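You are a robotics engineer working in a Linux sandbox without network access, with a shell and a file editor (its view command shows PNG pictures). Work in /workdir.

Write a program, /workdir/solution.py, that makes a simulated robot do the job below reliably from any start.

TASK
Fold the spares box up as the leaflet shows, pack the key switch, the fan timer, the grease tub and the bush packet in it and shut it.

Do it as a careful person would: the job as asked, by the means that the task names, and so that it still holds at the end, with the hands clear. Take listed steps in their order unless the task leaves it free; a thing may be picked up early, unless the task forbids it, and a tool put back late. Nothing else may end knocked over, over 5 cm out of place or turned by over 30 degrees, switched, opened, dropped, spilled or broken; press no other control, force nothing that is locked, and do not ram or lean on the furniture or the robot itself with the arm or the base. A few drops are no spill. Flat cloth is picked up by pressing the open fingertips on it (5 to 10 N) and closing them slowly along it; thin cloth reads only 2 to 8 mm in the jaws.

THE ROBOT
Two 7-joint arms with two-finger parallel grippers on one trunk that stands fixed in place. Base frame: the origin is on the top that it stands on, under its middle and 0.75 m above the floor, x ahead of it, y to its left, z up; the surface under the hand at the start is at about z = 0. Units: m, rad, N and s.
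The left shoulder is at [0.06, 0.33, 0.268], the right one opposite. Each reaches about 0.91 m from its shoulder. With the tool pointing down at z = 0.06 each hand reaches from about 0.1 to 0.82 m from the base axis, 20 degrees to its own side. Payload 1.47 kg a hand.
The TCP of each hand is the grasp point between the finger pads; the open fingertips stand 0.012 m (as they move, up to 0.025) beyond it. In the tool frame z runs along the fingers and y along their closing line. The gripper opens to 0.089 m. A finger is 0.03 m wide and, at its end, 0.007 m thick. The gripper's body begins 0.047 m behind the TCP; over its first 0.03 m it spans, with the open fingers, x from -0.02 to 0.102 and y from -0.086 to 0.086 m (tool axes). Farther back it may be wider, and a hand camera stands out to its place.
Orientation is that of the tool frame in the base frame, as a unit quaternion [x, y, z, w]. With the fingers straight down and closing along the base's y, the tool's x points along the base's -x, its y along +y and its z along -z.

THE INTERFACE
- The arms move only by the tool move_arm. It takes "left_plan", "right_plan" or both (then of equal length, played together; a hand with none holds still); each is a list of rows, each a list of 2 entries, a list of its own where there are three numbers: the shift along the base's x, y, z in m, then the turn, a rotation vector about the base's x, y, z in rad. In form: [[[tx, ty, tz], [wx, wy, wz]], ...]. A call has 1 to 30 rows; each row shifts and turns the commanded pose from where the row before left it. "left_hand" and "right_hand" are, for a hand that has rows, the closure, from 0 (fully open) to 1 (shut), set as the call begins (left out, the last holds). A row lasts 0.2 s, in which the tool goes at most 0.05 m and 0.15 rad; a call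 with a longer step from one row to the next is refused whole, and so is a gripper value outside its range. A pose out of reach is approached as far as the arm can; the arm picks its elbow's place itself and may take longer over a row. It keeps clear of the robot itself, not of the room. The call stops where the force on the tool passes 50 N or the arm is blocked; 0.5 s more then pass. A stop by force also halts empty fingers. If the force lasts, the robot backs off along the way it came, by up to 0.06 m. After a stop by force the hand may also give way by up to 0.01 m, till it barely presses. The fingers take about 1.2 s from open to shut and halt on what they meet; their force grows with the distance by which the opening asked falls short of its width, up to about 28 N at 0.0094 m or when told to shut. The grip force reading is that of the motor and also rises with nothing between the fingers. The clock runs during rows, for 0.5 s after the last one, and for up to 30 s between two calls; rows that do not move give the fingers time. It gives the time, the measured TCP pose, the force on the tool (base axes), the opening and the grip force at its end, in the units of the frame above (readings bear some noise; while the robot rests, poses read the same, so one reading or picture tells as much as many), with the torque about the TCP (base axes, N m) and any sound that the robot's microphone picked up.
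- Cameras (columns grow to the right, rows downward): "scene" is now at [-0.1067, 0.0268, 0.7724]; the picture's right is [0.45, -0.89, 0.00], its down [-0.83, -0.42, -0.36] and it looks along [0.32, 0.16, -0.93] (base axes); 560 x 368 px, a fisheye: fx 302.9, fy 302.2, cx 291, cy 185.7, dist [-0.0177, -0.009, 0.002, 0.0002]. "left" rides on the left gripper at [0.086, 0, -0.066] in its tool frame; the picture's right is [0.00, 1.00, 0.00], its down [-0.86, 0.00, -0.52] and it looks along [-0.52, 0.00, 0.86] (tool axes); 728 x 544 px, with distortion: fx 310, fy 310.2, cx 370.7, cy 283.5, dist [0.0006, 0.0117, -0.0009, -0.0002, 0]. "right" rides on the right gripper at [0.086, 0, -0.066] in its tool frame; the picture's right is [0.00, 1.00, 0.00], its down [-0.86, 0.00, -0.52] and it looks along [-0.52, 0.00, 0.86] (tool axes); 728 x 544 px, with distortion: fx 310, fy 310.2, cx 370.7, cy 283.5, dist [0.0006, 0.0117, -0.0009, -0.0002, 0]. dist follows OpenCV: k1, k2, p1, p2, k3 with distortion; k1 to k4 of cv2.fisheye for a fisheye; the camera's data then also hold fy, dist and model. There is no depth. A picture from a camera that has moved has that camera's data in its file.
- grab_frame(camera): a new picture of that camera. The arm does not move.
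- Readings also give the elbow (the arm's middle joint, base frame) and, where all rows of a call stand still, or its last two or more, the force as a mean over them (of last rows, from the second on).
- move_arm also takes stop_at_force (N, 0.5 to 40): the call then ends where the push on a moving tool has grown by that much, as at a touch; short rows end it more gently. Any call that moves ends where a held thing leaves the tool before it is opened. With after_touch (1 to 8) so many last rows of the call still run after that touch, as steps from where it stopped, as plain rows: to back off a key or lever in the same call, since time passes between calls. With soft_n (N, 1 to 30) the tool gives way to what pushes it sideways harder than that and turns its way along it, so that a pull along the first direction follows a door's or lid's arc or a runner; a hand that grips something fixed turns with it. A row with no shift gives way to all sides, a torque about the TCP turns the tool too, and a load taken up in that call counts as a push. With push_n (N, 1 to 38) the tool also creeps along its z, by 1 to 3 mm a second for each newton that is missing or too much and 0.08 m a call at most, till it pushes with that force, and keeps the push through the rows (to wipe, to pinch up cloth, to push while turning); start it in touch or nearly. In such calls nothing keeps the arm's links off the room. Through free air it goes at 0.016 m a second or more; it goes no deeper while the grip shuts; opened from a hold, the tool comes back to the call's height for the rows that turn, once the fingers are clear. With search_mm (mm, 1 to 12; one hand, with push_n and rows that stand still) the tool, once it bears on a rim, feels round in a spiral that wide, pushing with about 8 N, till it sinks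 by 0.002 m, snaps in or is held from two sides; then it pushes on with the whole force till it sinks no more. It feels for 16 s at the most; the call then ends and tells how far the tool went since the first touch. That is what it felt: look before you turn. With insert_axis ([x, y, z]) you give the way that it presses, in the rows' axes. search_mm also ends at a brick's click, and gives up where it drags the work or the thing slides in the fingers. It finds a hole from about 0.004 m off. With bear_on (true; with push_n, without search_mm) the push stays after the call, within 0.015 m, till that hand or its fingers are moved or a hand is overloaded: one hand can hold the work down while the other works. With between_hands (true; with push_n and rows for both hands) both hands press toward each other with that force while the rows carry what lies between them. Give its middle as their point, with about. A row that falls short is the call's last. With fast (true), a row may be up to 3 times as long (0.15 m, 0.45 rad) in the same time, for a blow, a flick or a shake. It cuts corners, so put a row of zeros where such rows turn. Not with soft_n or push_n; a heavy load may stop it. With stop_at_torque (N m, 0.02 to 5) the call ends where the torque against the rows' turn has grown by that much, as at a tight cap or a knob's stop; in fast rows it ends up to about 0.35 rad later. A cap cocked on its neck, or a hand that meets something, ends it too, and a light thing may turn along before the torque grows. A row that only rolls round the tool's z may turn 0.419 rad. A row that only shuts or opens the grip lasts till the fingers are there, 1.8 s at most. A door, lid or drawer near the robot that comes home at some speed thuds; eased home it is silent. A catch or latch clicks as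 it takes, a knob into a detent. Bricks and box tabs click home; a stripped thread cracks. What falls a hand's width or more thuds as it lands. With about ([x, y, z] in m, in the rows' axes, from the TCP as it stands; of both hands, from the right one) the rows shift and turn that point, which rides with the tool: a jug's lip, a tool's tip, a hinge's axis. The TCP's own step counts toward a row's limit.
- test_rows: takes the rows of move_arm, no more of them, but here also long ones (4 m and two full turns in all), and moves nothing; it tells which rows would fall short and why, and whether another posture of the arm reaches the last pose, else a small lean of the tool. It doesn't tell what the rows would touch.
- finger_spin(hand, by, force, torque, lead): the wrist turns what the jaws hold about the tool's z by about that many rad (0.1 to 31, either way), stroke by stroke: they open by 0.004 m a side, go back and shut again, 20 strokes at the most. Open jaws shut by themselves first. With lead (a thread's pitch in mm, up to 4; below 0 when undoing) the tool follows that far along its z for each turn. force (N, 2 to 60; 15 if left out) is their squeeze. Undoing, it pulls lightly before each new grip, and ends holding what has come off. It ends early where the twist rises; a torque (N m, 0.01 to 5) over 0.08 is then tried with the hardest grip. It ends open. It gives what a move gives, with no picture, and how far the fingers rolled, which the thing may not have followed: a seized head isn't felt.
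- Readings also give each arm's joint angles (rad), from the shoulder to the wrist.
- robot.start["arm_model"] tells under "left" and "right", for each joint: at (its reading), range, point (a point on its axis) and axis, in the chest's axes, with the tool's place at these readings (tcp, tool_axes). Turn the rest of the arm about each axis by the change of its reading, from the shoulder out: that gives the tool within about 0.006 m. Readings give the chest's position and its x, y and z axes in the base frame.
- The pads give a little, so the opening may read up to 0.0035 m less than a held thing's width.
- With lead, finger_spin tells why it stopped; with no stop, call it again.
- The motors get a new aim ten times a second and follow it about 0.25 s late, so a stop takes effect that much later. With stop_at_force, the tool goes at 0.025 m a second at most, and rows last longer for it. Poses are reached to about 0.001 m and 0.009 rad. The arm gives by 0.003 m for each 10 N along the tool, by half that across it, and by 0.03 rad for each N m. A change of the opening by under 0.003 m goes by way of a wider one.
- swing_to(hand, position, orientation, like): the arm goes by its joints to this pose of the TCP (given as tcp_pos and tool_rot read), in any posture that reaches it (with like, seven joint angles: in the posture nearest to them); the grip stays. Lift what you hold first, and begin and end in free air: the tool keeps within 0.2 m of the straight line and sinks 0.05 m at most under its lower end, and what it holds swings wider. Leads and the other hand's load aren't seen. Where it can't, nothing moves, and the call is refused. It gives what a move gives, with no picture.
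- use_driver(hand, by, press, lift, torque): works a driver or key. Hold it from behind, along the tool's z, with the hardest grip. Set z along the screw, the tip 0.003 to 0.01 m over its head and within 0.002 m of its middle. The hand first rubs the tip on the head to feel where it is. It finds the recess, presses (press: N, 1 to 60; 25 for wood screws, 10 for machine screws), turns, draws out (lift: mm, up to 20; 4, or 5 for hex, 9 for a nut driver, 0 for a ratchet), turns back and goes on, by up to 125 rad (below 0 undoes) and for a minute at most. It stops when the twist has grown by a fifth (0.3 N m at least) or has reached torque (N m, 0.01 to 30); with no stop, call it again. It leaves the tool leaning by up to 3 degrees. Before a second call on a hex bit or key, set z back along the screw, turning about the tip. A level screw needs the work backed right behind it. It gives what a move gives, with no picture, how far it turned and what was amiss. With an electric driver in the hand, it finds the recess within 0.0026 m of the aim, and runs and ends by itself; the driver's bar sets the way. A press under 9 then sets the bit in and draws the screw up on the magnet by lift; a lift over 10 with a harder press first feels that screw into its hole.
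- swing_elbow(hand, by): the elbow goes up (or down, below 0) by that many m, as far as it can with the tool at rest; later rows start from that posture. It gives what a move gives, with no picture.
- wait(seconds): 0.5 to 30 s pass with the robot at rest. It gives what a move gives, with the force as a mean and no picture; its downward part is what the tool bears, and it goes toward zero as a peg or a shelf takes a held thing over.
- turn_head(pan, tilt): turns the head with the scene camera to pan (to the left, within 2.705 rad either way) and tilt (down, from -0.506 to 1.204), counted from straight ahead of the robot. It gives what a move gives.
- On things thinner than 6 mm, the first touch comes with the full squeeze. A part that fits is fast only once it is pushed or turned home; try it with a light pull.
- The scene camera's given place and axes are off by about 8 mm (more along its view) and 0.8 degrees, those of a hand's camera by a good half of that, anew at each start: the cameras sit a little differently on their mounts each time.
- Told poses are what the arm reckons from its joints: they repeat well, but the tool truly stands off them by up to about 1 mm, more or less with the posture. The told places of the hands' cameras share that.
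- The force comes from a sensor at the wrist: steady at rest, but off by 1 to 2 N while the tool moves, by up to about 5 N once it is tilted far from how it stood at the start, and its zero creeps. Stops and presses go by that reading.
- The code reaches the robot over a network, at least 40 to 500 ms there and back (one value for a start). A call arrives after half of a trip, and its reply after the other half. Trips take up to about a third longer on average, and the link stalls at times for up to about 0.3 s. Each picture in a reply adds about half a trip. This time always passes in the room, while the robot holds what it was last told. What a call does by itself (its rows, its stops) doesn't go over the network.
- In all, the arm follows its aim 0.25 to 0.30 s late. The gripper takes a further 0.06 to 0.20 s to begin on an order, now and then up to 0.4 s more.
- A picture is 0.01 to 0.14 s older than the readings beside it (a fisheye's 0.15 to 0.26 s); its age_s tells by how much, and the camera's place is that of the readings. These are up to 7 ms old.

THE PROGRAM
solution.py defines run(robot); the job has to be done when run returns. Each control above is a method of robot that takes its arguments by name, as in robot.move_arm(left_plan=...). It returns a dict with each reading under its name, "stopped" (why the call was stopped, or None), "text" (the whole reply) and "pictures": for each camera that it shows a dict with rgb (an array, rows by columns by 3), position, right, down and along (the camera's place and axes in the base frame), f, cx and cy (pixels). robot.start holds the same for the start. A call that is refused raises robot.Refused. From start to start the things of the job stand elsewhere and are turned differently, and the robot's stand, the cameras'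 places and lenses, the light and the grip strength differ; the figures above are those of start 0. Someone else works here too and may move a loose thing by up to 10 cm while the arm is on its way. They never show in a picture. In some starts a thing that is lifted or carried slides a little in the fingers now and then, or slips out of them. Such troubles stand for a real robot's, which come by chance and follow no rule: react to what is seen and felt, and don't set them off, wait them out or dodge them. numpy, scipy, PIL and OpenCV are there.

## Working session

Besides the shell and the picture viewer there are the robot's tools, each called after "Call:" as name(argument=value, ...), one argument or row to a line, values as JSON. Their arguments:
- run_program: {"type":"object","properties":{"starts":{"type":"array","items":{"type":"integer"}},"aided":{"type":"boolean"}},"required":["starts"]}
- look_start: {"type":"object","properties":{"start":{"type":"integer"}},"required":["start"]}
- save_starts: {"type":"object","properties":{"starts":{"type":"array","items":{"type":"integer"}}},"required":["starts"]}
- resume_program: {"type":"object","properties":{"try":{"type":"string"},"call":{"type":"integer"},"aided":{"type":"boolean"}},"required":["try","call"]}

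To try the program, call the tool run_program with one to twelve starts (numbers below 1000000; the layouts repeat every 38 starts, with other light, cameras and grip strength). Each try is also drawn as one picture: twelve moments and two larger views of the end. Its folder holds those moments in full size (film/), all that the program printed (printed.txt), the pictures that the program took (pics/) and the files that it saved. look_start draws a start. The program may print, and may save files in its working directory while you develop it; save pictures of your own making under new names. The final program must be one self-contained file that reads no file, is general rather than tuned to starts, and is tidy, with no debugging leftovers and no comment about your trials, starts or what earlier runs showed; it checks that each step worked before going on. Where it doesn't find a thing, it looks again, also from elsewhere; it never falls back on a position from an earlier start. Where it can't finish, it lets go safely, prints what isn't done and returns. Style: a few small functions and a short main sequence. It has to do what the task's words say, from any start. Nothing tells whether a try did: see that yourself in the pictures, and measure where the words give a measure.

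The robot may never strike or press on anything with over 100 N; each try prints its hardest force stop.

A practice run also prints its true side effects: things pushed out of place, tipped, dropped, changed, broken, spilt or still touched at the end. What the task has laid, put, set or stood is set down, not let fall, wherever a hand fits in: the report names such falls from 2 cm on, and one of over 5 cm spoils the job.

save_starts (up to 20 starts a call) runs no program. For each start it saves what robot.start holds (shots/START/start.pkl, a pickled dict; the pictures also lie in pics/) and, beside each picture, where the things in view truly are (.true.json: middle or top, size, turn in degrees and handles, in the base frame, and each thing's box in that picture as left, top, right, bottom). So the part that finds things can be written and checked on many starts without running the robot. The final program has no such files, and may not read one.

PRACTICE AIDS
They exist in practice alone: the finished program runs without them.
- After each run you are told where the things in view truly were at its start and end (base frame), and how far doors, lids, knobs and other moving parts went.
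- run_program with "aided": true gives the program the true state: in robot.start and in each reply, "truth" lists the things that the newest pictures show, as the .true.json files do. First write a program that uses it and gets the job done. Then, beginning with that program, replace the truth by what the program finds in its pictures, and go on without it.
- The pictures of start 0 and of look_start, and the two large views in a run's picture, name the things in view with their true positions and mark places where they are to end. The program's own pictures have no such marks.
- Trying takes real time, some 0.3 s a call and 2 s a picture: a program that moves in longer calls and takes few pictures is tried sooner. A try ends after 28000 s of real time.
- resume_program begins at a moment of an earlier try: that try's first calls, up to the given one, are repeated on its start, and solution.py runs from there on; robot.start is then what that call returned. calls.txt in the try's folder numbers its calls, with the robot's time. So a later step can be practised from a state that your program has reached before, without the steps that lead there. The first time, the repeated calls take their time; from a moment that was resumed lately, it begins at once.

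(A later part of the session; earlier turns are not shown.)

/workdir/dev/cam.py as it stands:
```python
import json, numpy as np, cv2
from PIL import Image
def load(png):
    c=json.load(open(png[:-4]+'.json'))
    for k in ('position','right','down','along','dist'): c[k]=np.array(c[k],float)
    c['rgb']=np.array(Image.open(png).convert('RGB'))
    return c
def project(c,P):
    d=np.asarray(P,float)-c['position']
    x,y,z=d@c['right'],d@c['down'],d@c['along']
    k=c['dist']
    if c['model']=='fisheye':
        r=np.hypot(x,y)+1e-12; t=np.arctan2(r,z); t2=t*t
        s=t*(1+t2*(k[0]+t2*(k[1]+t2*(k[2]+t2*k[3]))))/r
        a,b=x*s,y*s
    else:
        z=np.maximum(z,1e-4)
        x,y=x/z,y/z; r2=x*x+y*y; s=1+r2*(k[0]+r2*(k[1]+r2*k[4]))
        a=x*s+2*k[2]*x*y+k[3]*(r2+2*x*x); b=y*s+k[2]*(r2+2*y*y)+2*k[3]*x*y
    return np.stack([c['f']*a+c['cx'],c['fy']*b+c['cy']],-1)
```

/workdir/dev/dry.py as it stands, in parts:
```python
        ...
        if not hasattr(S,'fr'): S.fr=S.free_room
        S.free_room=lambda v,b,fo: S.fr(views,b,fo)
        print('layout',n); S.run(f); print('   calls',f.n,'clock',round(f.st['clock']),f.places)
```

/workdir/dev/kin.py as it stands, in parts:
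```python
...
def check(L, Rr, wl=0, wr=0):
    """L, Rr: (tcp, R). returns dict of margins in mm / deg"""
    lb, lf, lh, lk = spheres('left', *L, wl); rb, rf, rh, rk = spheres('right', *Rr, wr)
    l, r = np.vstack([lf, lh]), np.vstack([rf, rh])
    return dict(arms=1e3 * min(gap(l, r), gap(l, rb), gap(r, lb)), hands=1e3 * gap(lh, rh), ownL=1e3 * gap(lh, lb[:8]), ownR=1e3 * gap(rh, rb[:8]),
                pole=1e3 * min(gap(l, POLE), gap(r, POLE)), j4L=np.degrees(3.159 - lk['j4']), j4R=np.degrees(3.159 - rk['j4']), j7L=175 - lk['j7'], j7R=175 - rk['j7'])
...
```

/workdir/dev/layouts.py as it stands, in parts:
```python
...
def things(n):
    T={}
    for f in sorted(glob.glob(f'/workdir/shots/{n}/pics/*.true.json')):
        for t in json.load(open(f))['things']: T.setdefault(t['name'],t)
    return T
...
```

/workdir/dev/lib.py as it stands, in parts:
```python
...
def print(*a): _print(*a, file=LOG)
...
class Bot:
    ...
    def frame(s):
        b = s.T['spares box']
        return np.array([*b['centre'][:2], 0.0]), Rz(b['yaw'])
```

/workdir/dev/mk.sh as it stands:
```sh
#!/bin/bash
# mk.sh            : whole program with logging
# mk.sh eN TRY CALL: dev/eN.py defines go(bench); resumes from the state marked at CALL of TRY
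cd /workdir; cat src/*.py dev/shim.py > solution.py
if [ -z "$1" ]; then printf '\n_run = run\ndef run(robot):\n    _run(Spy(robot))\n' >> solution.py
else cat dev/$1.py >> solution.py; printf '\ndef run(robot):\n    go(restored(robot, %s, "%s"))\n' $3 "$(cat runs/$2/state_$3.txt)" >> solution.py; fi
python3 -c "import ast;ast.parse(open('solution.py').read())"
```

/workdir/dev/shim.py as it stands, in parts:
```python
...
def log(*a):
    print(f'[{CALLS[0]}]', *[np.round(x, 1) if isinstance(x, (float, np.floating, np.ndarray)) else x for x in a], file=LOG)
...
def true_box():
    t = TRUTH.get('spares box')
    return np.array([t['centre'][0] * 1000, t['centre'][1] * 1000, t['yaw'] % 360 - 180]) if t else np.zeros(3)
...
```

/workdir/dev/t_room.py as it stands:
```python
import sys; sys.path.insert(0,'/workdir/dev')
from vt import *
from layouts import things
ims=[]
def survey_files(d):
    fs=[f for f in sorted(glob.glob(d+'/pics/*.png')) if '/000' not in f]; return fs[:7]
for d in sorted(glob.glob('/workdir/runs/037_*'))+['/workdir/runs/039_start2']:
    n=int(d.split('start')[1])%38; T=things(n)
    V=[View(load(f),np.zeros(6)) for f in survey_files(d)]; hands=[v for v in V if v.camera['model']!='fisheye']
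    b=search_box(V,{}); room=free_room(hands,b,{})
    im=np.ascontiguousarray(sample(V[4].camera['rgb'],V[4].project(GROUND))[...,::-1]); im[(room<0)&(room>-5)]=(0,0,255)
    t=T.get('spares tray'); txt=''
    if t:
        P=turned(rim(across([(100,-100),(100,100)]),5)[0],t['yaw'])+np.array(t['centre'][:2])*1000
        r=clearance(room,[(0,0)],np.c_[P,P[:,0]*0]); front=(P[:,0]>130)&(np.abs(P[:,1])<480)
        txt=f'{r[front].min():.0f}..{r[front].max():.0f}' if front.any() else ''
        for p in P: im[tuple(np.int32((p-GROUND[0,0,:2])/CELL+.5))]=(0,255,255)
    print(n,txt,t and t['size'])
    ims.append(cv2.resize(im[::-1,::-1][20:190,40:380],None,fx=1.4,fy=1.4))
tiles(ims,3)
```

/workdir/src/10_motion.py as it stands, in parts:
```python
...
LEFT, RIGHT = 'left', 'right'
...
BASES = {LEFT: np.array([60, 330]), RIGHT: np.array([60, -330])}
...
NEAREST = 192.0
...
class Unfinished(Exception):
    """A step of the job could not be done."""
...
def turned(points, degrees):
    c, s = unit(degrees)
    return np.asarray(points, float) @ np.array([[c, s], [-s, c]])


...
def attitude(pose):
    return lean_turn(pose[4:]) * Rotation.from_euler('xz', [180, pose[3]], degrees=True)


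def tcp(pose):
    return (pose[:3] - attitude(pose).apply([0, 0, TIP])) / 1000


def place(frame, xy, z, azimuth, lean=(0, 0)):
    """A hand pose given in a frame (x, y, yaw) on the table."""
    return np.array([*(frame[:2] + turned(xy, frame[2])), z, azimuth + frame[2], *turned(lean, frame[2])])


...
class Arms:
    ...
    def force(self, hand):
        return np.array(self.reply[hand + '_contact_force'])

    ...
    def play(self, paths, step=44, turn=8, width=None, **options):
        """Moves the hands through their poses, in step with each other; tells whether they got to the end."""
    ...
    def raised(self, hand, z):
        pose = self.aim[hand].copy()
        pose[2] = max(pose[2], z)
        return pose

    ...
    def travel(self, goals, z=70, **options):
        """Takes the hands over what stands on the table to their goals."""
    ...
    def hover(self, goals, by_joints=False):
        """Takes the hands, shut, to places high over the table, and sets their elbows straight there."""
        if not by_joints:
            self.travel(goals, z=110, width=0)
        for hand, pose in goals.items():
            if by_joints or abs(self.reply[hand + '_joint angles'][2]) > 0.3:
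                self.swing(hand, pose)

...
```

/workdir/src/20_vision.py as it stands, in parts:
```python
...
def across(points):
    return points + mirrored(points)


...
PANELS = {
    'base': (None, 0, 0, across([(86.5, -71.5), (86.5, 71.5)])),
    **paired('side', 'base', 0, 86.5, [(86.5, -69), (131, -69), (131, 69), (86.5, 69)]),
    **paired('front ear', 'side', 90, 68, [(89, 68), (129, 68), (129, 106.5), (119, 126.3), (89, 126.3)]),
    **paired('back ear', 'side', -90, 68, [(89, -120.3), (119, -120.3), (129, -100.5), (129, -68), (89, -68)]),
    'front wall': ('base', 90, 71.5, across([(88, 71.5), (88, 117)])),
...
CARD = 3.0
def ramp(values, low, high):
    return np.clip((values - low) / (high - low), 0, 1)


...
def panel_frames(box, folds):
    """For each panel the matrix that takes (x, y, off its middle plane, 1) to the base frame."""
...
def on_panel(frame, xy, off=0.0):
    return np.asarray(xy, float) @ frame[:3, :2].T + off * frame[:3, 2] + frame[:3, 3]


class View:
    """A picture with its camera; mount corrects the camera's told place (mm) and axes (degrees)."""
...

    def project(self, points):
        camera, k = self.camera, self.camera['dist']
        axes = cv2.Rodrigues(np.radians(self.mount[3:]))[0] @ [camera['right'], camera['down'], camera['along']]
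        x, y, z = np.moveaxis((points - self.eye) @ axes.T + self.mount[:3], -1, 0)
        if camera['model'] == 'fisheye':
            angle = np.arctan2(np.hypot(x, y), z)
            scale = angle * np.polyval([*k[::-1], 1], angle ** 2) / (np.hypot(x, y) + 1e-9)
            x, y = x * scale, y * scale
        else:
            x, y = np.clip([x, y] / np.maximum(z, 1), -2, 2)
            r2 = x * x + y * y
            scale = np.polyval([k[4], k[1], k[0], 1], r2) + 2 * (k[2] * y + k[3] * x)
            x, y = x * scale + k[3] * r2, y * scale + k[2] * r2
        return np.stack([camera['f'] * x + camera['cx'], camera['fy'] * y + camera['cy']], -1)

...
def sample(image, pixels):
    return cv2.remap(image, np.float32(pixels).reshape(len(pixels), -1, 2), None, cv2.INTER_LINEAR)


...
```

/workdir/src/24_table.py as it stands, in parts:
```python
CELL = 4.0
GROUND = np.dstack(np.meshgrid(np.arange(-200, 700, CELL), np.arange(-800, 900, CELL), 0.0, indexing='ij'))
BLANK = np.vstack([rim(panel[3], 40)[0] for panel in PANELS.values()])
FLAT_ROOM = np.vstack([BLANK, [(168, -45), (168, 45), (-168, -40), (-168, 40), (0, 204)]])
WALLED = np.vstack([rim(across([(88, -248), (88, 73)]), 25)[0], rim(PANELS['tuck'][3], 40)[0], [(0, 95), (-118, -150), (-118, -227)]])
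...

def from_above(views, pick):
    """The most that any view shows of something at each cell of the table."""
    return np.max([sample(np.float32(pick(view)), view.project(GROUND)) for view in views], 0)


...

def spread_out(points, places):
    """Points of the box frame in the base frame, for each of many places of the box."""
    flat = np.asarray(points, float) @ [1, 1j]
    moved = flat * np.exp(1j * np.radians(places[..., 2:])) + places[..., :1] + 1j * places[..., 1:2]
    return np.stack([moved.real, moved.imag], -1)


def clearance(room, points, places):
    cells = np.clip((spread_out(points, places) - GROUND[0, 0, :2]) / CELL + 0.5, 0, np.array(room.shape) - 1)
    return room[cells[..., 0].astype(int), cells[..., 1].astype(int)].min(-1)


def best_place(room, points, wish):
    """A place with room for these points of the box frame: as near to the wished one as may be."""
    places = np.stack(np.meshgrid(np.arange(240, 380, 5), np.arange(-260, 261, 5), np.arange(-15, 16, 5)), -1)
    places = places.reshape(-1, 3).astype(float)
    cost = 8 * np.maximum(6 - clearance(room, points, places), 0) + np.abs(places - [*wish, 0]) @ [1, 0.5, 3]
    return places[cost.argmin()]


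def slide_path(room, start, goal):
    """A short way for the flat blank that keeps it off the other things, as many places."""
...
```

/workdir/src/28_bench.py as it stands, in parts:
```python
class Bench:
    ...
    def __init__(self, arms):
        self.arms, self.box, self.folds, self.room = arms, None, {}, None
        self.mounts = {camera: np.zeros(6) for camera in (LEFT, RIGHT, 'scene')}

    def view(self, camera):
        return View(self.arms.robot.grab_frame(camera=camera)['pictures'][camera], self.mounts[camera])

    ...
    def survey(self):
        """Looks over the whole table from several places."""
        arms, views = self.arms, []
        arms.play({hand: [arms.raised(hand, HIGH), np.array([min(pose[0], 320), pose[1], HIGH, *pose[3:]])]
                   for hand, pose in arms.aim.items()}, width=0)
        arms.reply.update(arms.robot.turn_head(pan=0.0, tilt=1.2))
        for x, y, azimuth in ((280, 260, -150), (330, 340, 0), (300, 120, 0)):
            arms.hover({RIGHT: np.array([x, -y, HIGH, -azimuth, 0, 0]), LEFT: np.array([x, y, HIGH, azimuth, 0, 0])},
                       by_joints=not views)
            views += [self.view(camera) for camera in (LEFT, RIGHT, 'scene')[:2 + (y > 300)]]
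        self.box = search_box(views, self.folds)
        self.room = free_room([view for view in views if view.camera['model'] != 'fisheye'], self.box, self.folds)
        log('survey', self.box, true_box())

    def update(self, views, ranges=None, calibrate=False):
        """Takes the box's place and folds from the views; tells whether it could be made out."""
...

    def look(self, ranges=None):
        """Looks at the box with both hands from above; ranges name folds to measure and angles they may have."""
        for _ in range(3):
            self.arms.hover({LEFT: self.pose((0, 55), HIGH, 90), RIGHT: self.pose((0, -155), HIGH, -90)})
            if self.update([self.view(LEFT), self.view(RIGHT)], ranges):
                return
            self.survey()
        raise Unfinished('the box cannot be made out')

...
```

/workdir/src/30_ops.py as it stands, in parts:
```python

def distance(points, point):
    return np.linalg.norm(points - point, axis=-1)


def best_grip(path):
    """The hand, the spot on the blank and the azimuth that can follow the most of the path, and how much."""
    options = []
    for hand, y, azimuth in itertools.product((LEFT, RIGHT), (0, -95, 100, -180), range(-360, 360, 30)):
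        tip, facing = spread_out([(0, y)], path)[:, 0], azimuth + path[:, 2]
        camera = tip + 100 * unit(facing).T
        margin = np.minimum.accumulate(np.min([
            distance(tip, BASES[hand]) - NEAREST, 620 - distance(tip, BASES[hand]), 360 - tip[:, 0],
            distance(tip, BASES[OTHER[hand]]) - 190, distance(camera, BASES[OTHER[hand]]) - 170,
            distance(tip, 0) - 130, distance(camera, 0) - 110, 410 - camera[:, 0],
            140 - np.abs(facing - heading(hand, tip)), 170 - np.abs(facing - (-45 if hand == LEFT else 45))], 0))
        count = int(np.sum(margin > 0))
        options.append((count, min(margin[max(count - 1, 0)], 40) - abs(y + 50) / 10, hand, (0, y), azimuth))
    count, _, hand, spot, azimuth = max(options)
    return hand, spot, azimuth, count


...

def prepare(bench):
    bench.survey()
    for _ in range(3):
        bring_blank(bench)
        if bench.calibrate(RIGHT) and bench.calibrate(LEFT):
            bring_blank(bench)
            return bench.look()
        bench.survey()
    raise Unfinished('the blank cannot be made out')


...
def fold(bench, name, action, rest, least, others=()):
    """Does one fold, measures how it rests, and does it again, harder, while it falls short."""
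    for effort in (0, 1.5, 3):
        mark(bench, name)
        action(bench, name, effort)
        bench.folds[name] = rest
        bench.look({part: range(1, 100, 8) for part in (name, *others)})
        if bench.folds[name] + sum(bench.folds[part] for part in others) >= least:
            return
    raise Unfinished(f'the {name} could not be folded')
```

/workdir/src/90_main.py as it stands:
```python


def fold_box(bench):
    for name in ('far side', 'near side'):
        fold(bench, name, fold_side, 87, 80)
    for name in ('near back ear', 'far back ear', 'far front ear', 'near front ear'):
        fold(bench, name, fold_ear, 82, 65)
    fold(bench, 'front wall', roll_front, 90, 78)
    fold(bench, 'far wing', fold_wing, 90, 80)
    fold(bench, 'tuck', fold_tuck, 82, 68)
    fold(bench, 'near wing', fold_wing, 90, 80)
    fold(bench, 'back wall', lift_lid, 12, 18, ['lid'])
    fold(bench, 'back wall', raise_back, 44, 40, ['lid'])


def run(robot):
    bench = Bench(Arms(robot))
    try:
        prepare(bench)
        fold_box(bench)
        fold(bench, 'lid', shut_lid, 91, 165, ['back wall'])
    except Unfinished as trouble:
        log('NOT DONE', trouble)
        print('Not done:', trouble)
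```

View /tmp/m.png

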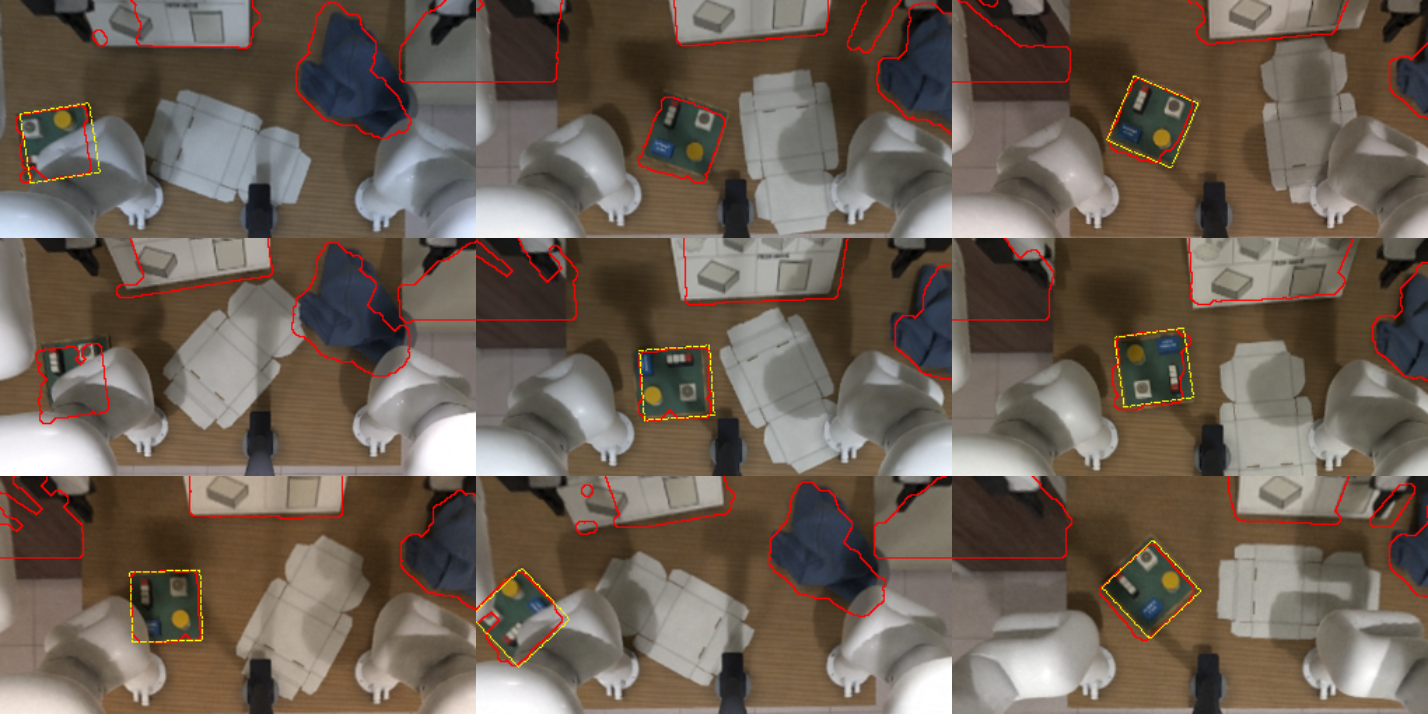

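```bash
cd /workdir; python3 - <<'EOF'
p='src/24_table.py'; s=open(p).read()
a=s.index('def from_above'); b=s.index('def spread_out')
s=s[:a]+'''def from_above(views, pick, z=0):
    """The most that any view shows of something at each cell of the table, at height z."""
    return np.max([sample(np.float32(pick(view)), view.project(GROUND + [0, 0, z])) for view in views], 0)


def box_outlines(folds):
    frames = panel_frames([0, 0, 0], folds)
    return [on_panel(frames[name], panel[3])[:, :2] for name, panel in PANELS.items()]


def footprint(outlines, frame, corner=GROUND[0, 0, :2], shape=GROUND.shape[:2]):
    mask = np.zeros(shape, np.float32)
    for outline in outlines:
        cells = (frame[:2] + turned(outline, frame[2]) - corner) / CELL
        cv2.fillPoly(mask, [np.round(cells[:, ::-1]).astype(np.int32)], 1)
    return mask


def search_shape(evidence, outlines, yaws):
    """The place on the table where a shape best fills the evidence for it, with none around it."""
    found = []
    for yaw in yaws:
        shape = footprint(outlines, np.array([0, 0, yaw]), -82 * CELL, (165, 165))
        border = cv2.dilate(shape, np.ones((11, 11))) - shape
        score = cv2.filter2D(evidence, -1, shape - 2 * border, borderType=cv2.BORDER_CONSTANT)
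        score[np.abs(GROUND[..., 0] - 220) > 240] = -np.inf
        found.append((score.max(), *GROUND.reshape(-1, 3)[score.argmax(), :2], yaw))
    return np.array(max(found)[1:])


def search_box(views, folds):
    evidence = np.where(from_above(views, lambda v: v.wood) > 0.5, -1, from_above(views, lambda v: v.white))
    return search_shape(evidence, box_outlines(folds), range(-180, 180, 3))


def search_tray(views):
    green, wood = (from_above(views, pick, TRAY_FLOOR) for pick in (lambda v: v.green, lambda v: v.wood))
    return search_shape(green - 0.3 * wood * (1 - green), [0.94 * TRAY], range(0, 90, 2))


def free_room(views, box, folds, tray):
    """For each cell, how far the nearest of the other things on the table is (below 0 within one)."""
    own = cv2.dilate(footprint(box_outlines(folds), box), np.ones((7, 7))) > 0
    coloured = from_above(views, lambda v: (v.colour > 0.3) & (v.wood < 0.1)) > 0.5
    upright = (from_above(views, lambda v: v.white) > 0.5) & (GROUND[..., 0] > 390) & ~own
    taken = (coloured | upright) & (from_above(views, lambda v: v.wood) < 0.95)
    taken = ndimage.binary_closing(ndimage.binary_opening(taken, iterations=2), iterations=6)
    taken |= footprint([0.94 * TRAY], tray) > 0
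    return CELL * (ndimage.distance_transform_edt(~taken) - ndimage.distance_transform_edt(taken)) - 12


'''+s[b:]
s=s.replace("BLANK = ","TRAY, TRAY_FLOOR = np.array(across([(100, -100), (100, 100)])), 8.0\nBLANK = ",1)
s=s.replace("(0, 204)]","(0, 207)]").replace("(168, -45), (168, 45), (-168, -40), (-168, 40)","(171, -45), (171, 45), (-171, -40), (-171, 40)")
open(p,'w').write(s)

p='src/20_vision.py'; s=open(p).read()
s=s.replace('''< 0.4)

    def project''','''< 0.4)
        self.green = ramp(self.tint[..., 1], 0.25, 0.45) * (np.abs(self.tint[..., 0] + 0.25) < 0.45)

    def project''')
open(p,'w').write(s)

p='src/28_bench.py'; s=open(p).read()
s=s.replace("self.arms, self.box, self.folds, self.room = arms, None, {}, None","self.arms, self.box, self.folds, self.tray, self.room = arms, None, {}, None, None")
s=s.replace('''        self.box = search_box(views, self.folds)
        self.room = free_room([view for view in views if view.camera['model'] != 'fisheye'], self.box, self.folds)
''','''        self.box, self.tray = search_box(views, self.folds), search_tray(views)
        self.room = free_room([view for view in views if view.camera['model'] != 'fisheye'],
                              self.box, self.folds, self.tray)
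''')
s=s.replace("log('survey', self.box, true_box())","log('survey', self.box, true_box(), self.tray)")
s=s.replace('''    def look(self''','''    def glance(self):
        """Finds the flat blank from where the hands are, even with a camera that is not yet calibrated."""
        return any(self.update([self.view(hand)], calibrate=True) for hand in (RIGHT, LEFT))

    def look(self''')
open(p,'w').write(s)

p='src/30_ops.py'; s=open(p).read()
a=s.index('def best_grip'); b=s.index('def prepare')
s=s[:a]+'''def from_arm(hand, tip, points):
    """How far points are from the line between an arm's base and its fingertips."""
    arm, away = tip - BASES[hand], points - BASES[hand]
    share = np.clip(np.sum(arm * away, -1) / np.sum(arm * arm, -1), 0, 1)
    return distance(away, share[..., None] * arm)


def best_spots(path):
    """Two spots on the blank, far apart, that the hands can follow along the most of the path, and how far."""
    tips = spread_out(SPOTS, path)
    left, right = tips[:, :, None], tips[:, None]
    fine = (left[..., 1] - right[..., 1] > 70)
    for hand, own, other in ((LEFT, left, right), (RIGHT, right, left)):
        fine &= (np.abs(distance(own, BASES[hand]) - 390) < 390 - NEAREST) & (own[..., 0] > 70)
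        fine &= (distance(own, 0) > 115) & (from_arm(hand, own, other) > 175)
    counts = np.logical_and.accumulate(fine).sum(0)
    merit = (counts + 1) * np.interp(distance(SPOTS[:, None], SPOTS), (175, 200, 260, 400), (0, 0.6, 1, 1.02))
    i, j = np.unravel_index(merit.argmax(), merit.shape)
    return {LEFT: SPOTS[i], RIGHT: SPOTS[j]}, counts[i, j]


def over_spots(spots, box, z):
    return {hand: np.array([*place(box, spot, z, 0)[:3], 75 if hand == LEFT else -75, 0, 0])
            for hand, spot in spots.items()}


def slide(arms, spots, path):
    """Presses both hands' fingertips on the flat blank and slides it along the path."""
    arms.travel(over_spots(spots, path[0], CARD + 4))
    arms.play({hand: [arms.aim[hand]] * 5 for hand in spots}, push_n=6)
    z = {hand: arms.aim[hand][2] for hand in spots}
    log('press', z[LEFT], z[RIGHT], arms.force(LEFT), arms.force(RIGHT))
    arms.play({hand: [over_spots(spots, box, z[hand])[hand] for box in path] for hand in spots}, step=4, push_n=6)
    log('slid', arms.force(LEFT), arms.force(RIGHT))
    arms.travel({hand: arms.raised(hand, 200) for hand in spots})


def near(box, goal, mm, degrees):
    return distance(box[:2], goal[:2]) < mm and abs(box[2] - goal[2]) < degrees


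def bring_blank(bench):
    """Slides the blank to where there is room to fold it, with its lid to the right."""
    goal = best_place(bench.room, FLAT_ROOM, (305, 0))
    for _ in range(10):
        bench.box[2] = (bench.box[2] + 180) % 360 - 180
        if near(bench.box, goal, 8, 3):
            return
        path = slide_path(bench.room, bench.box, goal)
        spots, count = best_spots(path)
        log('slide', goal, *spots.values(), count, path[count - 1], clearance(bench.room, BLANK, path).min())
        if count < 2:
            break
        bench.arms.hover(over_spots(spots, path[0], 200))
        seen = bench.glance()
        if seen and near(bench.box, path[0], 25, 6):
            path += np.linspace(bench.box - path[0], 0, len(path))
            slide(bench.arms, spots, path[:count])
            bench.box = path[count - 1]
            seen = bench.glance()
        if not seen:
            bench.survey()
    raise Unfinished('the blank could not be slid to a free place')


'''+s[b:]
s=s.replace('''

def distance(points, point):''','''

SPOTS = np.array(across([(45, 138), (100, 95), (103, 35), (103, -30), (100, -88), (88, -195), (35, -255),
                         (40, -150), (40, -60), (40, 60)]))


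def distance(points, point):''',1)
open(p,'w').write(s)
EOF
sed -i 's/b=search_box(V,{}); room=free_room(hands,b,{})/b=search_box(V,{}); tr=search_tray(V); room=free_room(hands,b,{},tr)/; s/print(n,txt,t and t\[.size.\])/print(n,txt,tr,t and (t["centre"],t["yaw"]%90))/' dev/t_room.py; python3 dev/t_room.py
cat > dev/t_plan.py <<'EOF'
import sys; sys.path.insert(0,'/workdir/dev')
from vt import *
from layouts import things
import kin
for n in map(int,sys.argv[1:]) if sys.argv[1:] else range(38):
    T=things(n); t=T['spares box']; b=np.array([*np.array(t['centre'][:2])*1000,t['yaw']%360-180])
    V=[View(load(f'/workdir/shots/{n}/pics/000_{c}.png'),np.zeros(6)) for c in ('scene','left','right')]
    room=free_room(V,b,{},search_tray(V)); goal=best_place(room,FLAT_ROOM,(305,0)); out=[]; w={}
    for _ in range(5):
        if near(b,goal,8,3): break
        path=slide_path(room,b,goal); spots,count=best_spots(path); out.append((int(count),int(distance(*spots.values())),int(clearance(room,BLANK,path[:max(count,1)]).min())))
        if count<2: out.append('FAIL'); break
        for p in path[:count:4]:
            P=over_spots(spots,p,3); m=kin.check(*[(tcp(P[h]),attitude(P[h]).as_matrix()) for h in (LEFT,RIGHT)])
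            for k,v in m.items(): w[k]=min(w.get(k,1e9),v)
        b=path[count-1]
    print(n,round(t['yaw']%360-180),goal,out,{k:round(v) for k,v in w.items() if v<dict(j4L=-2,j4R=-2,j7L=5,j7R=5).get(k,20)})
EOF
python3 dev/t_plan.py
```

```text
1 -4..0 [212. 572.   8.] ([0.209, 0.567, 0.007], 9.0)
5  [228. 136.  68.] None
16 -24..-3 [268. 164.  68.] ([0.27, 0.165, 0.007], 67.0)
21  [216. 520.   8.] None
22 -24..0 [208. 168.   0.] ([0.204, 0.164, 0.007], 4.0)
27 -28..0 [244. 164.   8.] ([0.248, 0.161, 0.007], 8.0)
31 -16..1 [244. 260.   4.] ([0.246, 0.263, 0.007], 2.0)
37 -6..-3 [216. 612.  42.] ([0.213, 0.611, 0.007], 43.0)
2 -30..4 [296. 176.  42.] ([0.294, 0.168, 0.007], 43.0)
0 -13 [ 295. -125.    0.] [(49, 358, 19)] {}
1 -20 [300. 180.   0.] [(49, 401, 8)] {}
2 -2 [ 305. -185.    0.] [(49, 401, 41)] {}
3 -38 [285. -30.   0.] [(49, 271, 36)] {}
4 -42 [300. 175.   0.] [(49, 358, 8)] {'j4L': -3}
5 -83 [ 305. -180.  -10.] [(35, 211, 16), (49, 401, 8)] {}
6 -53 [ 305. -195.    0.] [(49, 271, 14)] {}
7 80 [305. -40.   0.] [(49, 375, 8)] {}
8 -19 [ 305. -115.    0.] [(49, 358, 36)] {}
9 125 [305. -10.   0.] [(49, 216, 13)] {}
10 35 [ 305. -135.  -10.] [(49, 393, 9)] {}
11 62 [290. -45.   0.] [(49, 375, 24)] {'j4R': -2}
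12 16 [ 305. -135.  -10.] [(49, 393, 9)] {}
13 4 [285. 165.   0.] [(49, 375, 5)] {}
14 76 [305. 165.   0.] [(49, 216, 8)] {}
15 77 [ 315. -200.   -5.] [(49, 323, 8)] {'pole': 6}
16 97 [ 305. -190.    0.] [(22, 211, 12), (49, 401, 20)] {'j4R': -3}
17 70 [305. 180.   0.] [(49, 263, 11)] {}
18 -69 [ 285. -160.    0.] [(39, 211, 32), (49, 401, 28)] {}
19 -77 [ 305. -145.  -10.] [(49, 238, 13)] {'j4R': -3}
20 5 [305. 180.   0.] [(49, 375, 8)] {}
21 48 [290. 170.   0.] [(49, 263, -20)] {}
22 -66 [ 250. -150.    0.] [(49, 238, 19)] {}
23 118 [300. -30.   0.] [(49, 237, 20)] {'j4R': -3}
24 -59 [ 305. -155.    0.] [(41, 211, 43), (49, 401, 44)] {}
25 142 [275. 165.   0.] [(22, 298, 16), (49, 216, 8)] {'pole': 2}
26 119 [305. -90.   0.] [(33, 252, 20), (49, 401, 29)] {'j4R': -3}
27 95 [ 250. -170.    0.] [(27, 214, 16), (49, 393, 9)] {}
28 5 [305. 175.   0.] [(49, 321, 5)] {}
29 92 [ 240. -175.    0.] [(26, 263, 4), (49, 355, 5)] {}
30 -16 [ 295. -205.    0.] [(49, 401, 28)] {}
31 61 [305. -55.   0.] [(49, 375, 36)] {}
32 72 [ 305. -190.    0.] [(49, 375, 20)] {}
33 -31 [ 290. -150.    0.] [(49, 271, 18)] {}
34 102 [ 305. -170.    0.] [(49, 321, 12)] {}
35 -32 [ 285. -150.    0.] [(49, 271, 5)] {}
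36 78 [ 305. -135.    0.] [(49, 323, 16)] {'pole': 13}
37 150 [305. 180.   0.] [(17, 263, 18), (49, 263, 9)] {}
```

```bash
cd /workdir; python3 - <<'EOF'
p='src/30_ops.py'; s=open(p).read()
s=s.replace("(distance(own, 0) > 115)","(distance(own, 0) > 125)")
s=s.replace("bench.look({part: range(1, 100, 8) for part in (name, *others)})","bench.look({part: range(1, 100, 8 if len(others) < 2 else 22) for part in (name, *others)})")
open(p,'w').write(s)
p='src/90_main.py'; s=open(p).read()
s=s.replace("roll_front, 90, 78)","roll_front, 90, 245, ['wall top', 'inner wall'])")
open(p,'w').write(s)
EOF
sed -i 's/S.free_room=lambda v,b,fo: S.fr(views,b,fo)/S.search_tray=lambda v: None; S.free_room=lambda v,b,fo,t: S.fr(views,b,fo,S.st(views))/; s/if not hasattr(S,.fr.): S.fr=S.free_room/if not hasattr(S,"fr"): S.fr=S.free_room; S.st=S.search_tray/' dev/dry.py; bash dev/mk.sh; python3 dev/dry.py 5 22 27 37 2>&1 | cut -c1-220
```

```text
layout 5
   far side {'j4R': -3} [ 432. -169.   31.] [ 217. -214.   23.] ['fold_side:684', 'crease:655']
   near front ear {'j4R': -3} [172. -62.  46.] [ 182. -181.   42.] ['fold_ear:717', 'pinch:692']
   near front ear {'j4R': -3} [ 233. -113.   46.] [ 182. -181.   42.] ['fold_ear:718']
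   near front ear {'j4R': -3} [239. -92.  46.] [ 182. -181.   42.] ['fold_ear:720']
   near front ear {'j4R': -3} [239. -92.  46.] [ 182. -181.   42.] ['fold_ear:721', 'let_go:699']
   near wing {'j4R': -4} [ 391. -229.   31.] [ 207. -242.   31.] ['fold_wing:779', 'crease:655']
   calls 268 clock 519 [(270, -180, -12), (305, -80, 0), (350, -80, 0)]
layout 22
   near front ear {'j4R': -4} [133. -61.  46.] [ 168. -175.   42.] ['fold_ear:717', 'pinch:692']
   near front ear {'j4R': -4} [204. -98.  46.] [ 168. -175.   42.] ['fold_ear:718']
   near front ear {'j4R': -4} [206. -75.  46.] [ 168. -175.   42.] ['fold_ear:720']
   near front ear {'j4R': -4} [206. -75.  46.] [ 168. -175.   42.] ['fold_ear:721', 'let_go:699']
   near wing {'j4R': -4} [ 366. -169.   31.] [ 182. -185.   31.] ['fold_wing:779', 'crease:655']
   calls 267 clock 516 [(255, -155, 0), (305, -35, -10), (325, -20, 0)]
layout 27
   near front ear {'j4R': -4} [133. -61.  46.] [ 168. -175.   42.] ['fold_ear:717', 'pinch:692']
   near front ear {'j4R': -4} [204. -98.  46.] [ 168. -175.   42.] ['fold_ear:718']
   near front ear {'j4R': -4} [206. -75.  46.] [ 168. -175.   42.] ['fold_ear:720']
   near front ear {'j4R': -4} [206. -75.  46.] [ 168. -175.   42.] ['fold_ear:721', 'let_go:699']
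   near wing {'j4R': -3} [ 366. -199.   31.] [ 182. -212.   31.] ['fold_wing:779', 'crease:655']
   calls 277 clock 544 [(255, -155, 0), (295, -40, -5), (325, -50, 0)]
layout 37
   calls 278 clock 552 [(285, 170, 0), (305, 185, 0), (350, 200, 0)]
```

Call:
run_program(
  starts=[2,22,5,37],
  aided=true,
)

```text
start 2: the program ran to its end; ended at 280 s after 159 calls; force stops 1, the hardest at 50 N; side effects: none; picture: runs/040_start2/film.png
truly, at the start (base frame, m): spares box middle [0.274, -0.196, 0.002], turned 178.0 degrees; key switch middle [0.286, 0.229, 0.022], turned -137.0 degrees; spares box inside top [0.274, -0.197, 0.003], turned 178.0 degrees; fan timer middle [0.358, 0.173, 0.024], turned -137.0 degrees; grease tub middle [0.291, 0.105, 0.022], turned -137.0 degrees; bush packet middle [0.218, 0.159, 0.019], turned -47.0 degrees; spares tray middle [0.294, 0.168, 0.007], turned -137.0 degrees; fan vane middle [0.442, -0.05, 0.655], turned 0.0 degrees; spares box inner wall middle [0.28, -0.05, 0.002], turned to 0.0 degrees (shut 90.0, open 0.0); spares box wall top middle [0.279, -0.075, 0.002], turned to -0.0 degrees (shut 90.0, open 0.0); fan vane middle [0.442, -0.12, 0.655], turned 0.0 degrees; spares box front wall middle [0.278, -0.101, 0.002], turned to -0.0 degrees (shut 90.0, open 0.0); fan vane middle [0.442, 0.02, 0.655], turned 0.0 degrees; spares box left front ear middle [0.387, -0.104, 0.002], turned to -0.0 degrees (shut 90.0, open 0.0); rim cap middle [0.442, 0.09, 0.645], turned -90.0 degrees; fan vane middle [0.442, -0.19, 0.655], turned 0.0 degrees
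truly, at the end (base frame, m): spares box middle [0.316, -0.185, 0.002], turned -178.0 degrees; key switch middle [0.286, 0.229, 0.022], turned -137.0 degrees; spares box inside top [0.316, -0.186, 0.003], turned -178.0 degrees; fan timer middle [0.358, 0.173, 0.024], turned -137.0 degrees; grease tub middle [0.291, 0.105, 0.022], turned -137.0 degrees; bush packet middle [0.218, 0.159, 0.019], turned -47.0 degrees; spares box right front ear middle [0.223, -0.09, 0.024], turned to -0.8 degrees (shut 90.0, open 0.0); spares box right back ear middle [0.228, -0.281, 0.024], turned to -0.8 degrees (shut 90.0, open 0.0); spares box right side middle [0.226, -0.187, 0.024], turned to 79.8 degrees (shut 90.0, open 0.0); spares box left side middle [0.404, -0.182, 0.024], turned to 86.1 degrees (shut 90.0, open 0.0); spares box lid middle [0.321, -0.368, 0.002], turned to -0.0 degrees (shut 90.0, open 0.0); spares box left front ear middle [0.41, -0.087, 0.023], turned to -18.0 degrees (shut 90.0, open 0.0); spares box front wall middle [0.314, -0.09, 0.002], turned to 0.1 degrees (shut 90.0, open 0.0); spares box back wall middle [0.319, -0.279, 0.002], turned to 0.0 degrees (shut 90.0, open 0.0); spares box wall top middle [0.313, -0.064, 0.002], turned to -0.0 degrees (shut 90.0, open 0.0); spares box left back ear middle [0.414, -0.274, 0.023], turned to -18.0 degrees (shut 90.0, open 0.0)
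truly, parts that move: spares box inner wall turns from 90 (shut) to 0 (open) degrees: 0 at the start, 0 to 0.1 on the way, 0 at the end; spares box wall top turns from 90 (shut) to 0 (open) degrees: -0 at the start, -0.1 to -0 on the way, -0 at the end; spares box front wall turns from 90 (shut) to 0 (open) degrees: -0 at the start, -0 to 0.1 on the way, 0.1 at the end; spares box left front ear turns from 90 (shut) to 0 (open) degrees: -0 at the start, -41 to -0 on the way, -18 at the end; spares box right front ear turns from 90 (shut) to 0 (open) degrees: -0 at the start, -5.3 to 0.1 on the way, -0.8 at the end; spares box left side turns from 90 (shut) to 0 (open) degrees: 0 at the start, 0 to 150.1 on the way, 86.1 at the end; spares box right side turns from 90 (shut) to 0 (open) degrees: 0 at the start, 0 to 137 on the way, 79.8 at the end; spares box back wall turns from 90 (shut) to 0 (open) degrees: -0 at the start, -0 to 0.2 on the way, 0 at the end
Not done: the near side could not be folded

start 22: the program ran to its end; ended at 658 s after 331 calls; force stops 1, the hardest at 50 N; side effects: none; picture: runs/040_start22/film.png
truly, at the start (base frame, m): spares box middle [0.228, -0.14, 0.002], turned 114.0 degrees; key switch middle [0.256, 0.132, 0.022], turned 94.0 degrees; spares box inside top [0.227, -0.14, 0.003], turned 114.0 degrees; fan timer middle [0.168, 0.111, 0.024], turned 94.0 degrees; grease tub middle [0.156, 0.206, 0.022], turned 94.0 degrees; bush packet middle [0.245, 0.229, 0.019], turned -176.0 degrees; box leaflet middle [0.54, -0.076, 0.133], turned -88.0 degrees; spares box inner wall middle [0.361, -0.08, 0.002], turned to 0.0 degrees (shut 90.0, open 0.0); spares box wall top middle [0.338, -0.09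, 0.002], turned to -0.0 degrees (shut 90.0, open 0.0); spares box left front ear middle [0.361, -0.199, 0.002], turned to -0.0 degrees (shut 90.0, open 0.0); spares box front wall middle [0.314, -0.101, 0.002], turned to -0.0 degrees (shut 90.0, open 0.0); fan head tray middle [0.51, -0.07, 0.645], turned -90.0 degrees; spares box right front ear middle [0.271, 0.0, 0.002], turned to -0.0 degrees (shut 90.0, open 0.0); spares tray middle [0.204, 0.164, 0.007], turned 94.0 degrees; spares box left side middle [0.273, -0.239, 0.002], turned to 0.0 degrees (shut 90.0, open 0.0); fan vane middle [0.392, -0.07, 0.655], turned 0.0 degrees
truly, at the end (base frame, m): spares box middle [0.281, -0.16, 0.002], turned -177.0 degrees; key switch middle [0.256, 0.132, 0.022], turned 94.0 degrees; spares box inside top [0.281, -0.161, 0.003], turned -177.0 degrees; fan timer middle [0.168, 0.111, 0.024], turned 94.0 degrees; grease tub middle [0.156, 0.206, 0.022], turned 94.0 degrees; bush packet middle [0.245, 0.229, 0.019], turned -176.0 degrees; spares box wall top middle [0.278, -0.091, 0.047], turned to 89.3 degrees (shut 90.0, open 0.0); spares box inner wall middle [0.278, -0.095, 0.024], turned to 89.8 degrees (shut 90.0, open 0.0); spares box front wall middle [0.278, -0.088, 0.024], turned to 89.3 degrees (shut 90.0, open 0.0); spares box left front ear middle [0.336, -0.089, 0.024], turned to 89.6 degrees (shut 90.0, open 0.0); spares box right front ear middle [0.22, -0.094, 0.024], turned to 89.6 degrees (shut 90.0, open 0.0); spares box left side middle [0.367, -0.156, 0.024], turned to 89.7 degrees (shut 90.0, open 0.0); spares box right side middle [0.194, -0.164, 0.024], turned to 89.2 degrees (shut 90.0, open 0.0); spares box right back ear middle [0.223, -0.235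, 0.024], turned to 80.0 degrees (shut 90.0, open 0.0); spares box left back ear middle [0.346, -0.229, 0.024], turned to 81.0 degrees (shut 90.0, open 0.0); spares box lid middle [0.289, -0.343, 0.002], turned to -0.1 degrees (shut 90.0, open 0.0)
truly, parts that move: spares box inner wall turns from 90 (shut) to 0 (open) degrees: 0 at the start, 0 to 108.5 on the way, 89.8 at the end; spares box wall top turns from 90 (shut) to 0 (open) degrees: -0 at the start, -0.2 to 98.6 on the way, 89.3 at the end; spares box left front ear turns from 90 (shut) to 0 (open) degrees: -0 at the start, -33.6 to 146.9 on the way, 89.6 at the end; spares box front wall turns from 90 (shut) to 0 (open) degrees: -0 at the start, -0.1 to 92.6 on the way, 89.3 at the end; spares box right front ear turns from 90 (shut) to 0 (open) degrees: -0 at the start, -17.7 to 141.1 on the way, 89.6 at the end; spares box left side turns from 90 (shut) to 0 (open) degrees: 0 at the start, 0 to 148.2 on the way, 89.7 at the end; spares box right side turns from 90 (shut) to 0 (open) degrees: 0 at the start, 0 to 142.4 on the way, 89.2 at the end; spares box back wall turns from 90 (shut) to 0 (open) degrees: -0 at the start, -0.1 to 0.3 on the way, 0.3 at the end
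Not done: the front wall could not be folded

start 5: the program ran to its end; ended at 398 s after 204 calls; force stops 0; side effects: none; picture: runs/040_start5/film.png
truly, at the start (base frame, m): spares box middle [0.232, -0.153, 0.002], turned 97.0 degrees; key switch middle [0.275, 0.174, 0.022], turned 161.0 degrees; spares box inside top [0.231, -0.153, 0.003], turned 97.0 degrees; fan timer middle [0.26, 0.084, 0.024], turned 161.0 degrees; grease tub middle [0.168, 0.11, 0.022], turned 161.0 degrees; bush packet middle [0.181, 0.201, 0.019], turned -109.0 degrees; spares box inner wall middle [0.377, -0.135, 0.002], turned to 0.0 degrees (shut 90.0, open 0.0); spares box wall top middle [0.352, -0.138, 0.002], turned to -0.0 degrees (shut 90.0, open 0.0); spares box front wall middle [0.326, -0.141, 0.002], turned to -0.0 degrees (shut 90.0, open 0.0); box leaflet middle [0.601, -0.04, 0.133], turned -85.0 degrees; spares box right front ear middle [0.315, -0.033, 0.002], turned to -0.0 degrees (shut 90.0, open 0.0); fan vane middle [0.442, -0.09, 0.655], turned 0.0 degrees; spares box left front ear middle [0.342, -0.249, 0.002], turned to -0.0 degrees (shut 90.0, open 0.0); fan vane middle [0.442, -0.16, 0.655], turned 0.0 degrees; rim cap middle [0.442, -0.23, 0.645], turned -90.0 degrees; fan vane middle [0.442, -0.02, 0.655], turned 0.0 degrees
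truly, at the end (base frame, m): spares box middle [0.284, -0.192, 0.002], turned 170.0 degrees; spares box inside top [0.284, -0.194, 0.003], turned 170.0 degrees; grease tub middle [0.168, 0.11, 0.022], turned 161.0 degrees; bush packet middle [0.181, 0.201, 0.019], turned -109.0 degrees; spares box right side middle [0.196, -0.178, 0.024], turned to 82.9 degrees (shut 90.0, open 0.0); spares box right front ear middle [0.208, -0.082, 0.023], turned to -9.3 degrees (shut 90.0, open 0.0); spares box right back ear middle [0.209, -0.253, 0.027], turned to 79.5 degrees (shut 90.0, open 0.0); spares box back wall middle [0.269, -0.285, 0.002], turned to 0.0 degrees (shut 90.0, open 0.0); spares box front wall middle [0.3, -0.099, 0.002], turned to 0.2 degrees (shut 90.0, open 0.0); spares box wall top middle [0.304, -0.074, 0.002], turned to -0.1 degrees (shut 90.0, open 0.0); spares box inner wall middle [0.309, -0.049, 0.002], turned to 0.1 degrees (shut 90.0, open 0.0); spares box left back ear middle [0.336, -0.273, 0.027], turned to 82.8 degrees (shut 90.0, open 0.0); spares box right lid wing middle [0.156, -0.359, 0.002], turned to 0.1 degrees (shut 90.0, open 0.0); spares box left front ear middle [0.356, -0.131, 0.027], turned to 81.3 degrees (shut 90.0, open 0.0); spares box left side middle [0.372, -0.207, 0.024], turned to 83.9 degrees (shut 90.0, open 0.0); spares box lid middle [0.254, -0.373, 0.002], turned to -0.0 degrees (shut 90.0, open 0.0)
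truly, parts that move: spares box inner wall turns from 90 (shut) to 0 (open) degrees: 0 at the start, 0 to 0.2 on the way, 0.1 at the end; spares box wall top turns from 90 (shut) to 0 (open) degrees: -0 at the start, -0.2 to 0.2 on the way, -0.1 at the end; spares box front wall turns from 90 (shut) to 0 (open) degrees: -0 at the start, -0 to 0.2 on the way, 0.2 at the end; spares box right front ear turns from 90 (shut) to 0 (open) degrees: -0 at the start, -24.6 to 0.1 on the way, -9.3 at the end; spares box left front ear turns from 90 (shut) to 0 (open) degrees: -0 at the start, -30.7 to 144.4 on the way, 81.3 at the end; spares box right side turns from 90 (shut) to 0 (open) degrees: 0 at the start, 0 to 145 on the way, 82.9 at the end; spares box left side turns from 90 (shut) to 0 (open) degrees: 0 at the start, 0 to 147.5 on the way, 83.9 at the end; spares box back wall turns from 90 (shut) to 0 (open) degrees: -0 at the start, -0.1 to 0.3 on the way, 0 at the end
Not done: a hand did not get to its place

start 37: the program ran to its end; ended at 665 s after 355 calls; force stops 1, the hardest at 50 N; side effects: none; picture: runs/040_start37/film.png
truly, at the start (base frame, m): spares box middle [0.174, 0.121, 0.002], turned -30.0 degrees; key switch middle [0.153, 0.602, 0.022], turned -47.0 degrees; spares box inside top [0.175, 0.122, 0.003], turned -30.0 degrees; fan timer middle [0.208, 0.674, 0.024], turned -47.0 degrees; grease tub middle [0.277, 0.608, 0.022], turned -47.0 degrees; bush packet middle [0.222, 0.534, 0.019], turned 43.0 degrees; box leaflet middle [0.581, 0.243, 0.133], turned -81.0 degrees; spares box right back ear middle [0.315, 0.149, 0.002], turned to 0.0 degrees (shut 90.0, open 0.0); spares box right side middle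 [0.269, 0.067, 0.002], turned to 0.0 degrees (shut 90.0, open 0.0); spares box right lid wing middle [0.352, 0.234, 0.002], turned to 0.0 degrees (shut 90.0, open 0.0); spares box right front ear middle [0.221, -0.017, 0.002], turned to -0.0 degrees (shut 90.0, open 0.0); spares box back wall middle [0.221, 0.203, 0.002], turned to -0.0 degrees (shut 90.0, open 0.0); spares tray middle [0.213, 0.611, 0.007], turned -47.0 degrees; spares box lid middle [0.265, 0.28, 0.002], turned to 0.0 degrees (shut 90.0, open 0.0); rim cap middle [0.442, 0.07, 0.645], turned -90.0 degrees; blue work shorts middle [0.39, -0.255, 0.029], its own corners (two of the hem, then the upper outer ends) [[0.356, -0.301, 0.002], [0.452, -0.29, 0.001], [0.458, -0.296, 0.035], [0.391, -0.342, 0.001]], the middle of its top edge [0.479, -0.244, 0.055], 24% lying open
truly, at the end (base frame, m): spares box middle [0.312, 0.183, 0.002], turned 177.0 degrees; key switch middle [0.153, 0.602, 0.022], turned -47.0 degrees; spares box inside top [0.311, 0.182, 0.003], turned 177.0 degrees; fan timer middle [0.208, 0.674, 0.024], turned -47.0 degrees; grease tub middle [0.277, 0.608, 0.022], turned -47.0 degrees; bush packet middle [0.222, 0.534, 0.019], turned 43.0 degrees; spares box inner wall middle [0.317, 0.288, 0.051], turned to 36.8 degrees (shut 90.0, open 0.0); spares box wall top middle [0.317, 0.295, 0.027], turned to 44.3 degrees (shut 90.0, open 0.0); spares box right front ear middle [0.253, 0.261, 0.028], turned to 77.9 degrees (shut 90.0, open 0.0); spares box left front ear middle [0.375, 0.252, 0.026], turned to 82.2 degrees (shut 90.0, open 0.0); spares box front wall middle [0.316, 0.275, 0.013], turned to 29.5 degrees (shut 90.0, open 0.0); spares box right back ear middle [0.243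, 0.114, 0.027], turned to 79.7 degrees (shut 90.0, open 0.0); spares box left back ear middle [0.371, 0.108, 0.026], turned to 81.5 degrees (shut 90.0, open 0.0); spares box left side middle [0.4, 0.179, 0.024], turned to 85.3 degrees (shut 90.0, open 0.0); spares box lid middle [0.302, 0.0, 0.002], turned to -0.2 degrees (shut 90.0, open 0.0); spares box right side middle [0.222, 0.188, 0.024], turned to 81.3 degrees (shut 90.0, open 0.0)
truly, parts that move: spares box right back ear turns from 90 (shut) to 0 (open) degrees: 0 at the start, -9.5 to 142.5 on the way, 79.7 at the end; spares box right side turns from 90 (shut) to 0 (open) degrees: 0 at the start, 0 to 139 on the way, 81.3 at the end; spares box right lid wing turns from 90 (shut) to 0 (open) degrees: 0 at the start, -0.2 to 0.1 on the way, 0.1 at the end; spares box right front ear turns from 90 (shut) to 0 (open) degrees: -0 at the start, -9.5 to 138.9 on the way, 77.9 at the end; spares box back wall turns from 90 (shut) to 0 (open) degrees: -0 at the start, -0.1 to 0.7 on the way, 0.1 at the end; spares box lid turns from 90 (shut) to 0 (open) degrees: 0 at the start, -0.8 to 0.1 on the way, -0.2 at the end; spares box front wall turns from 90 (shut) to 0 (open) degrees: -0 at the start, -0 to 93.7 on the way, 29.5 at the end; spares box wall top turns from 90 (shut) to 0 (open) degrees: -0 at the start, -0.9 to 95.6 on the way, 44.3 at the end
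Not done: the front wall could not be folded
```

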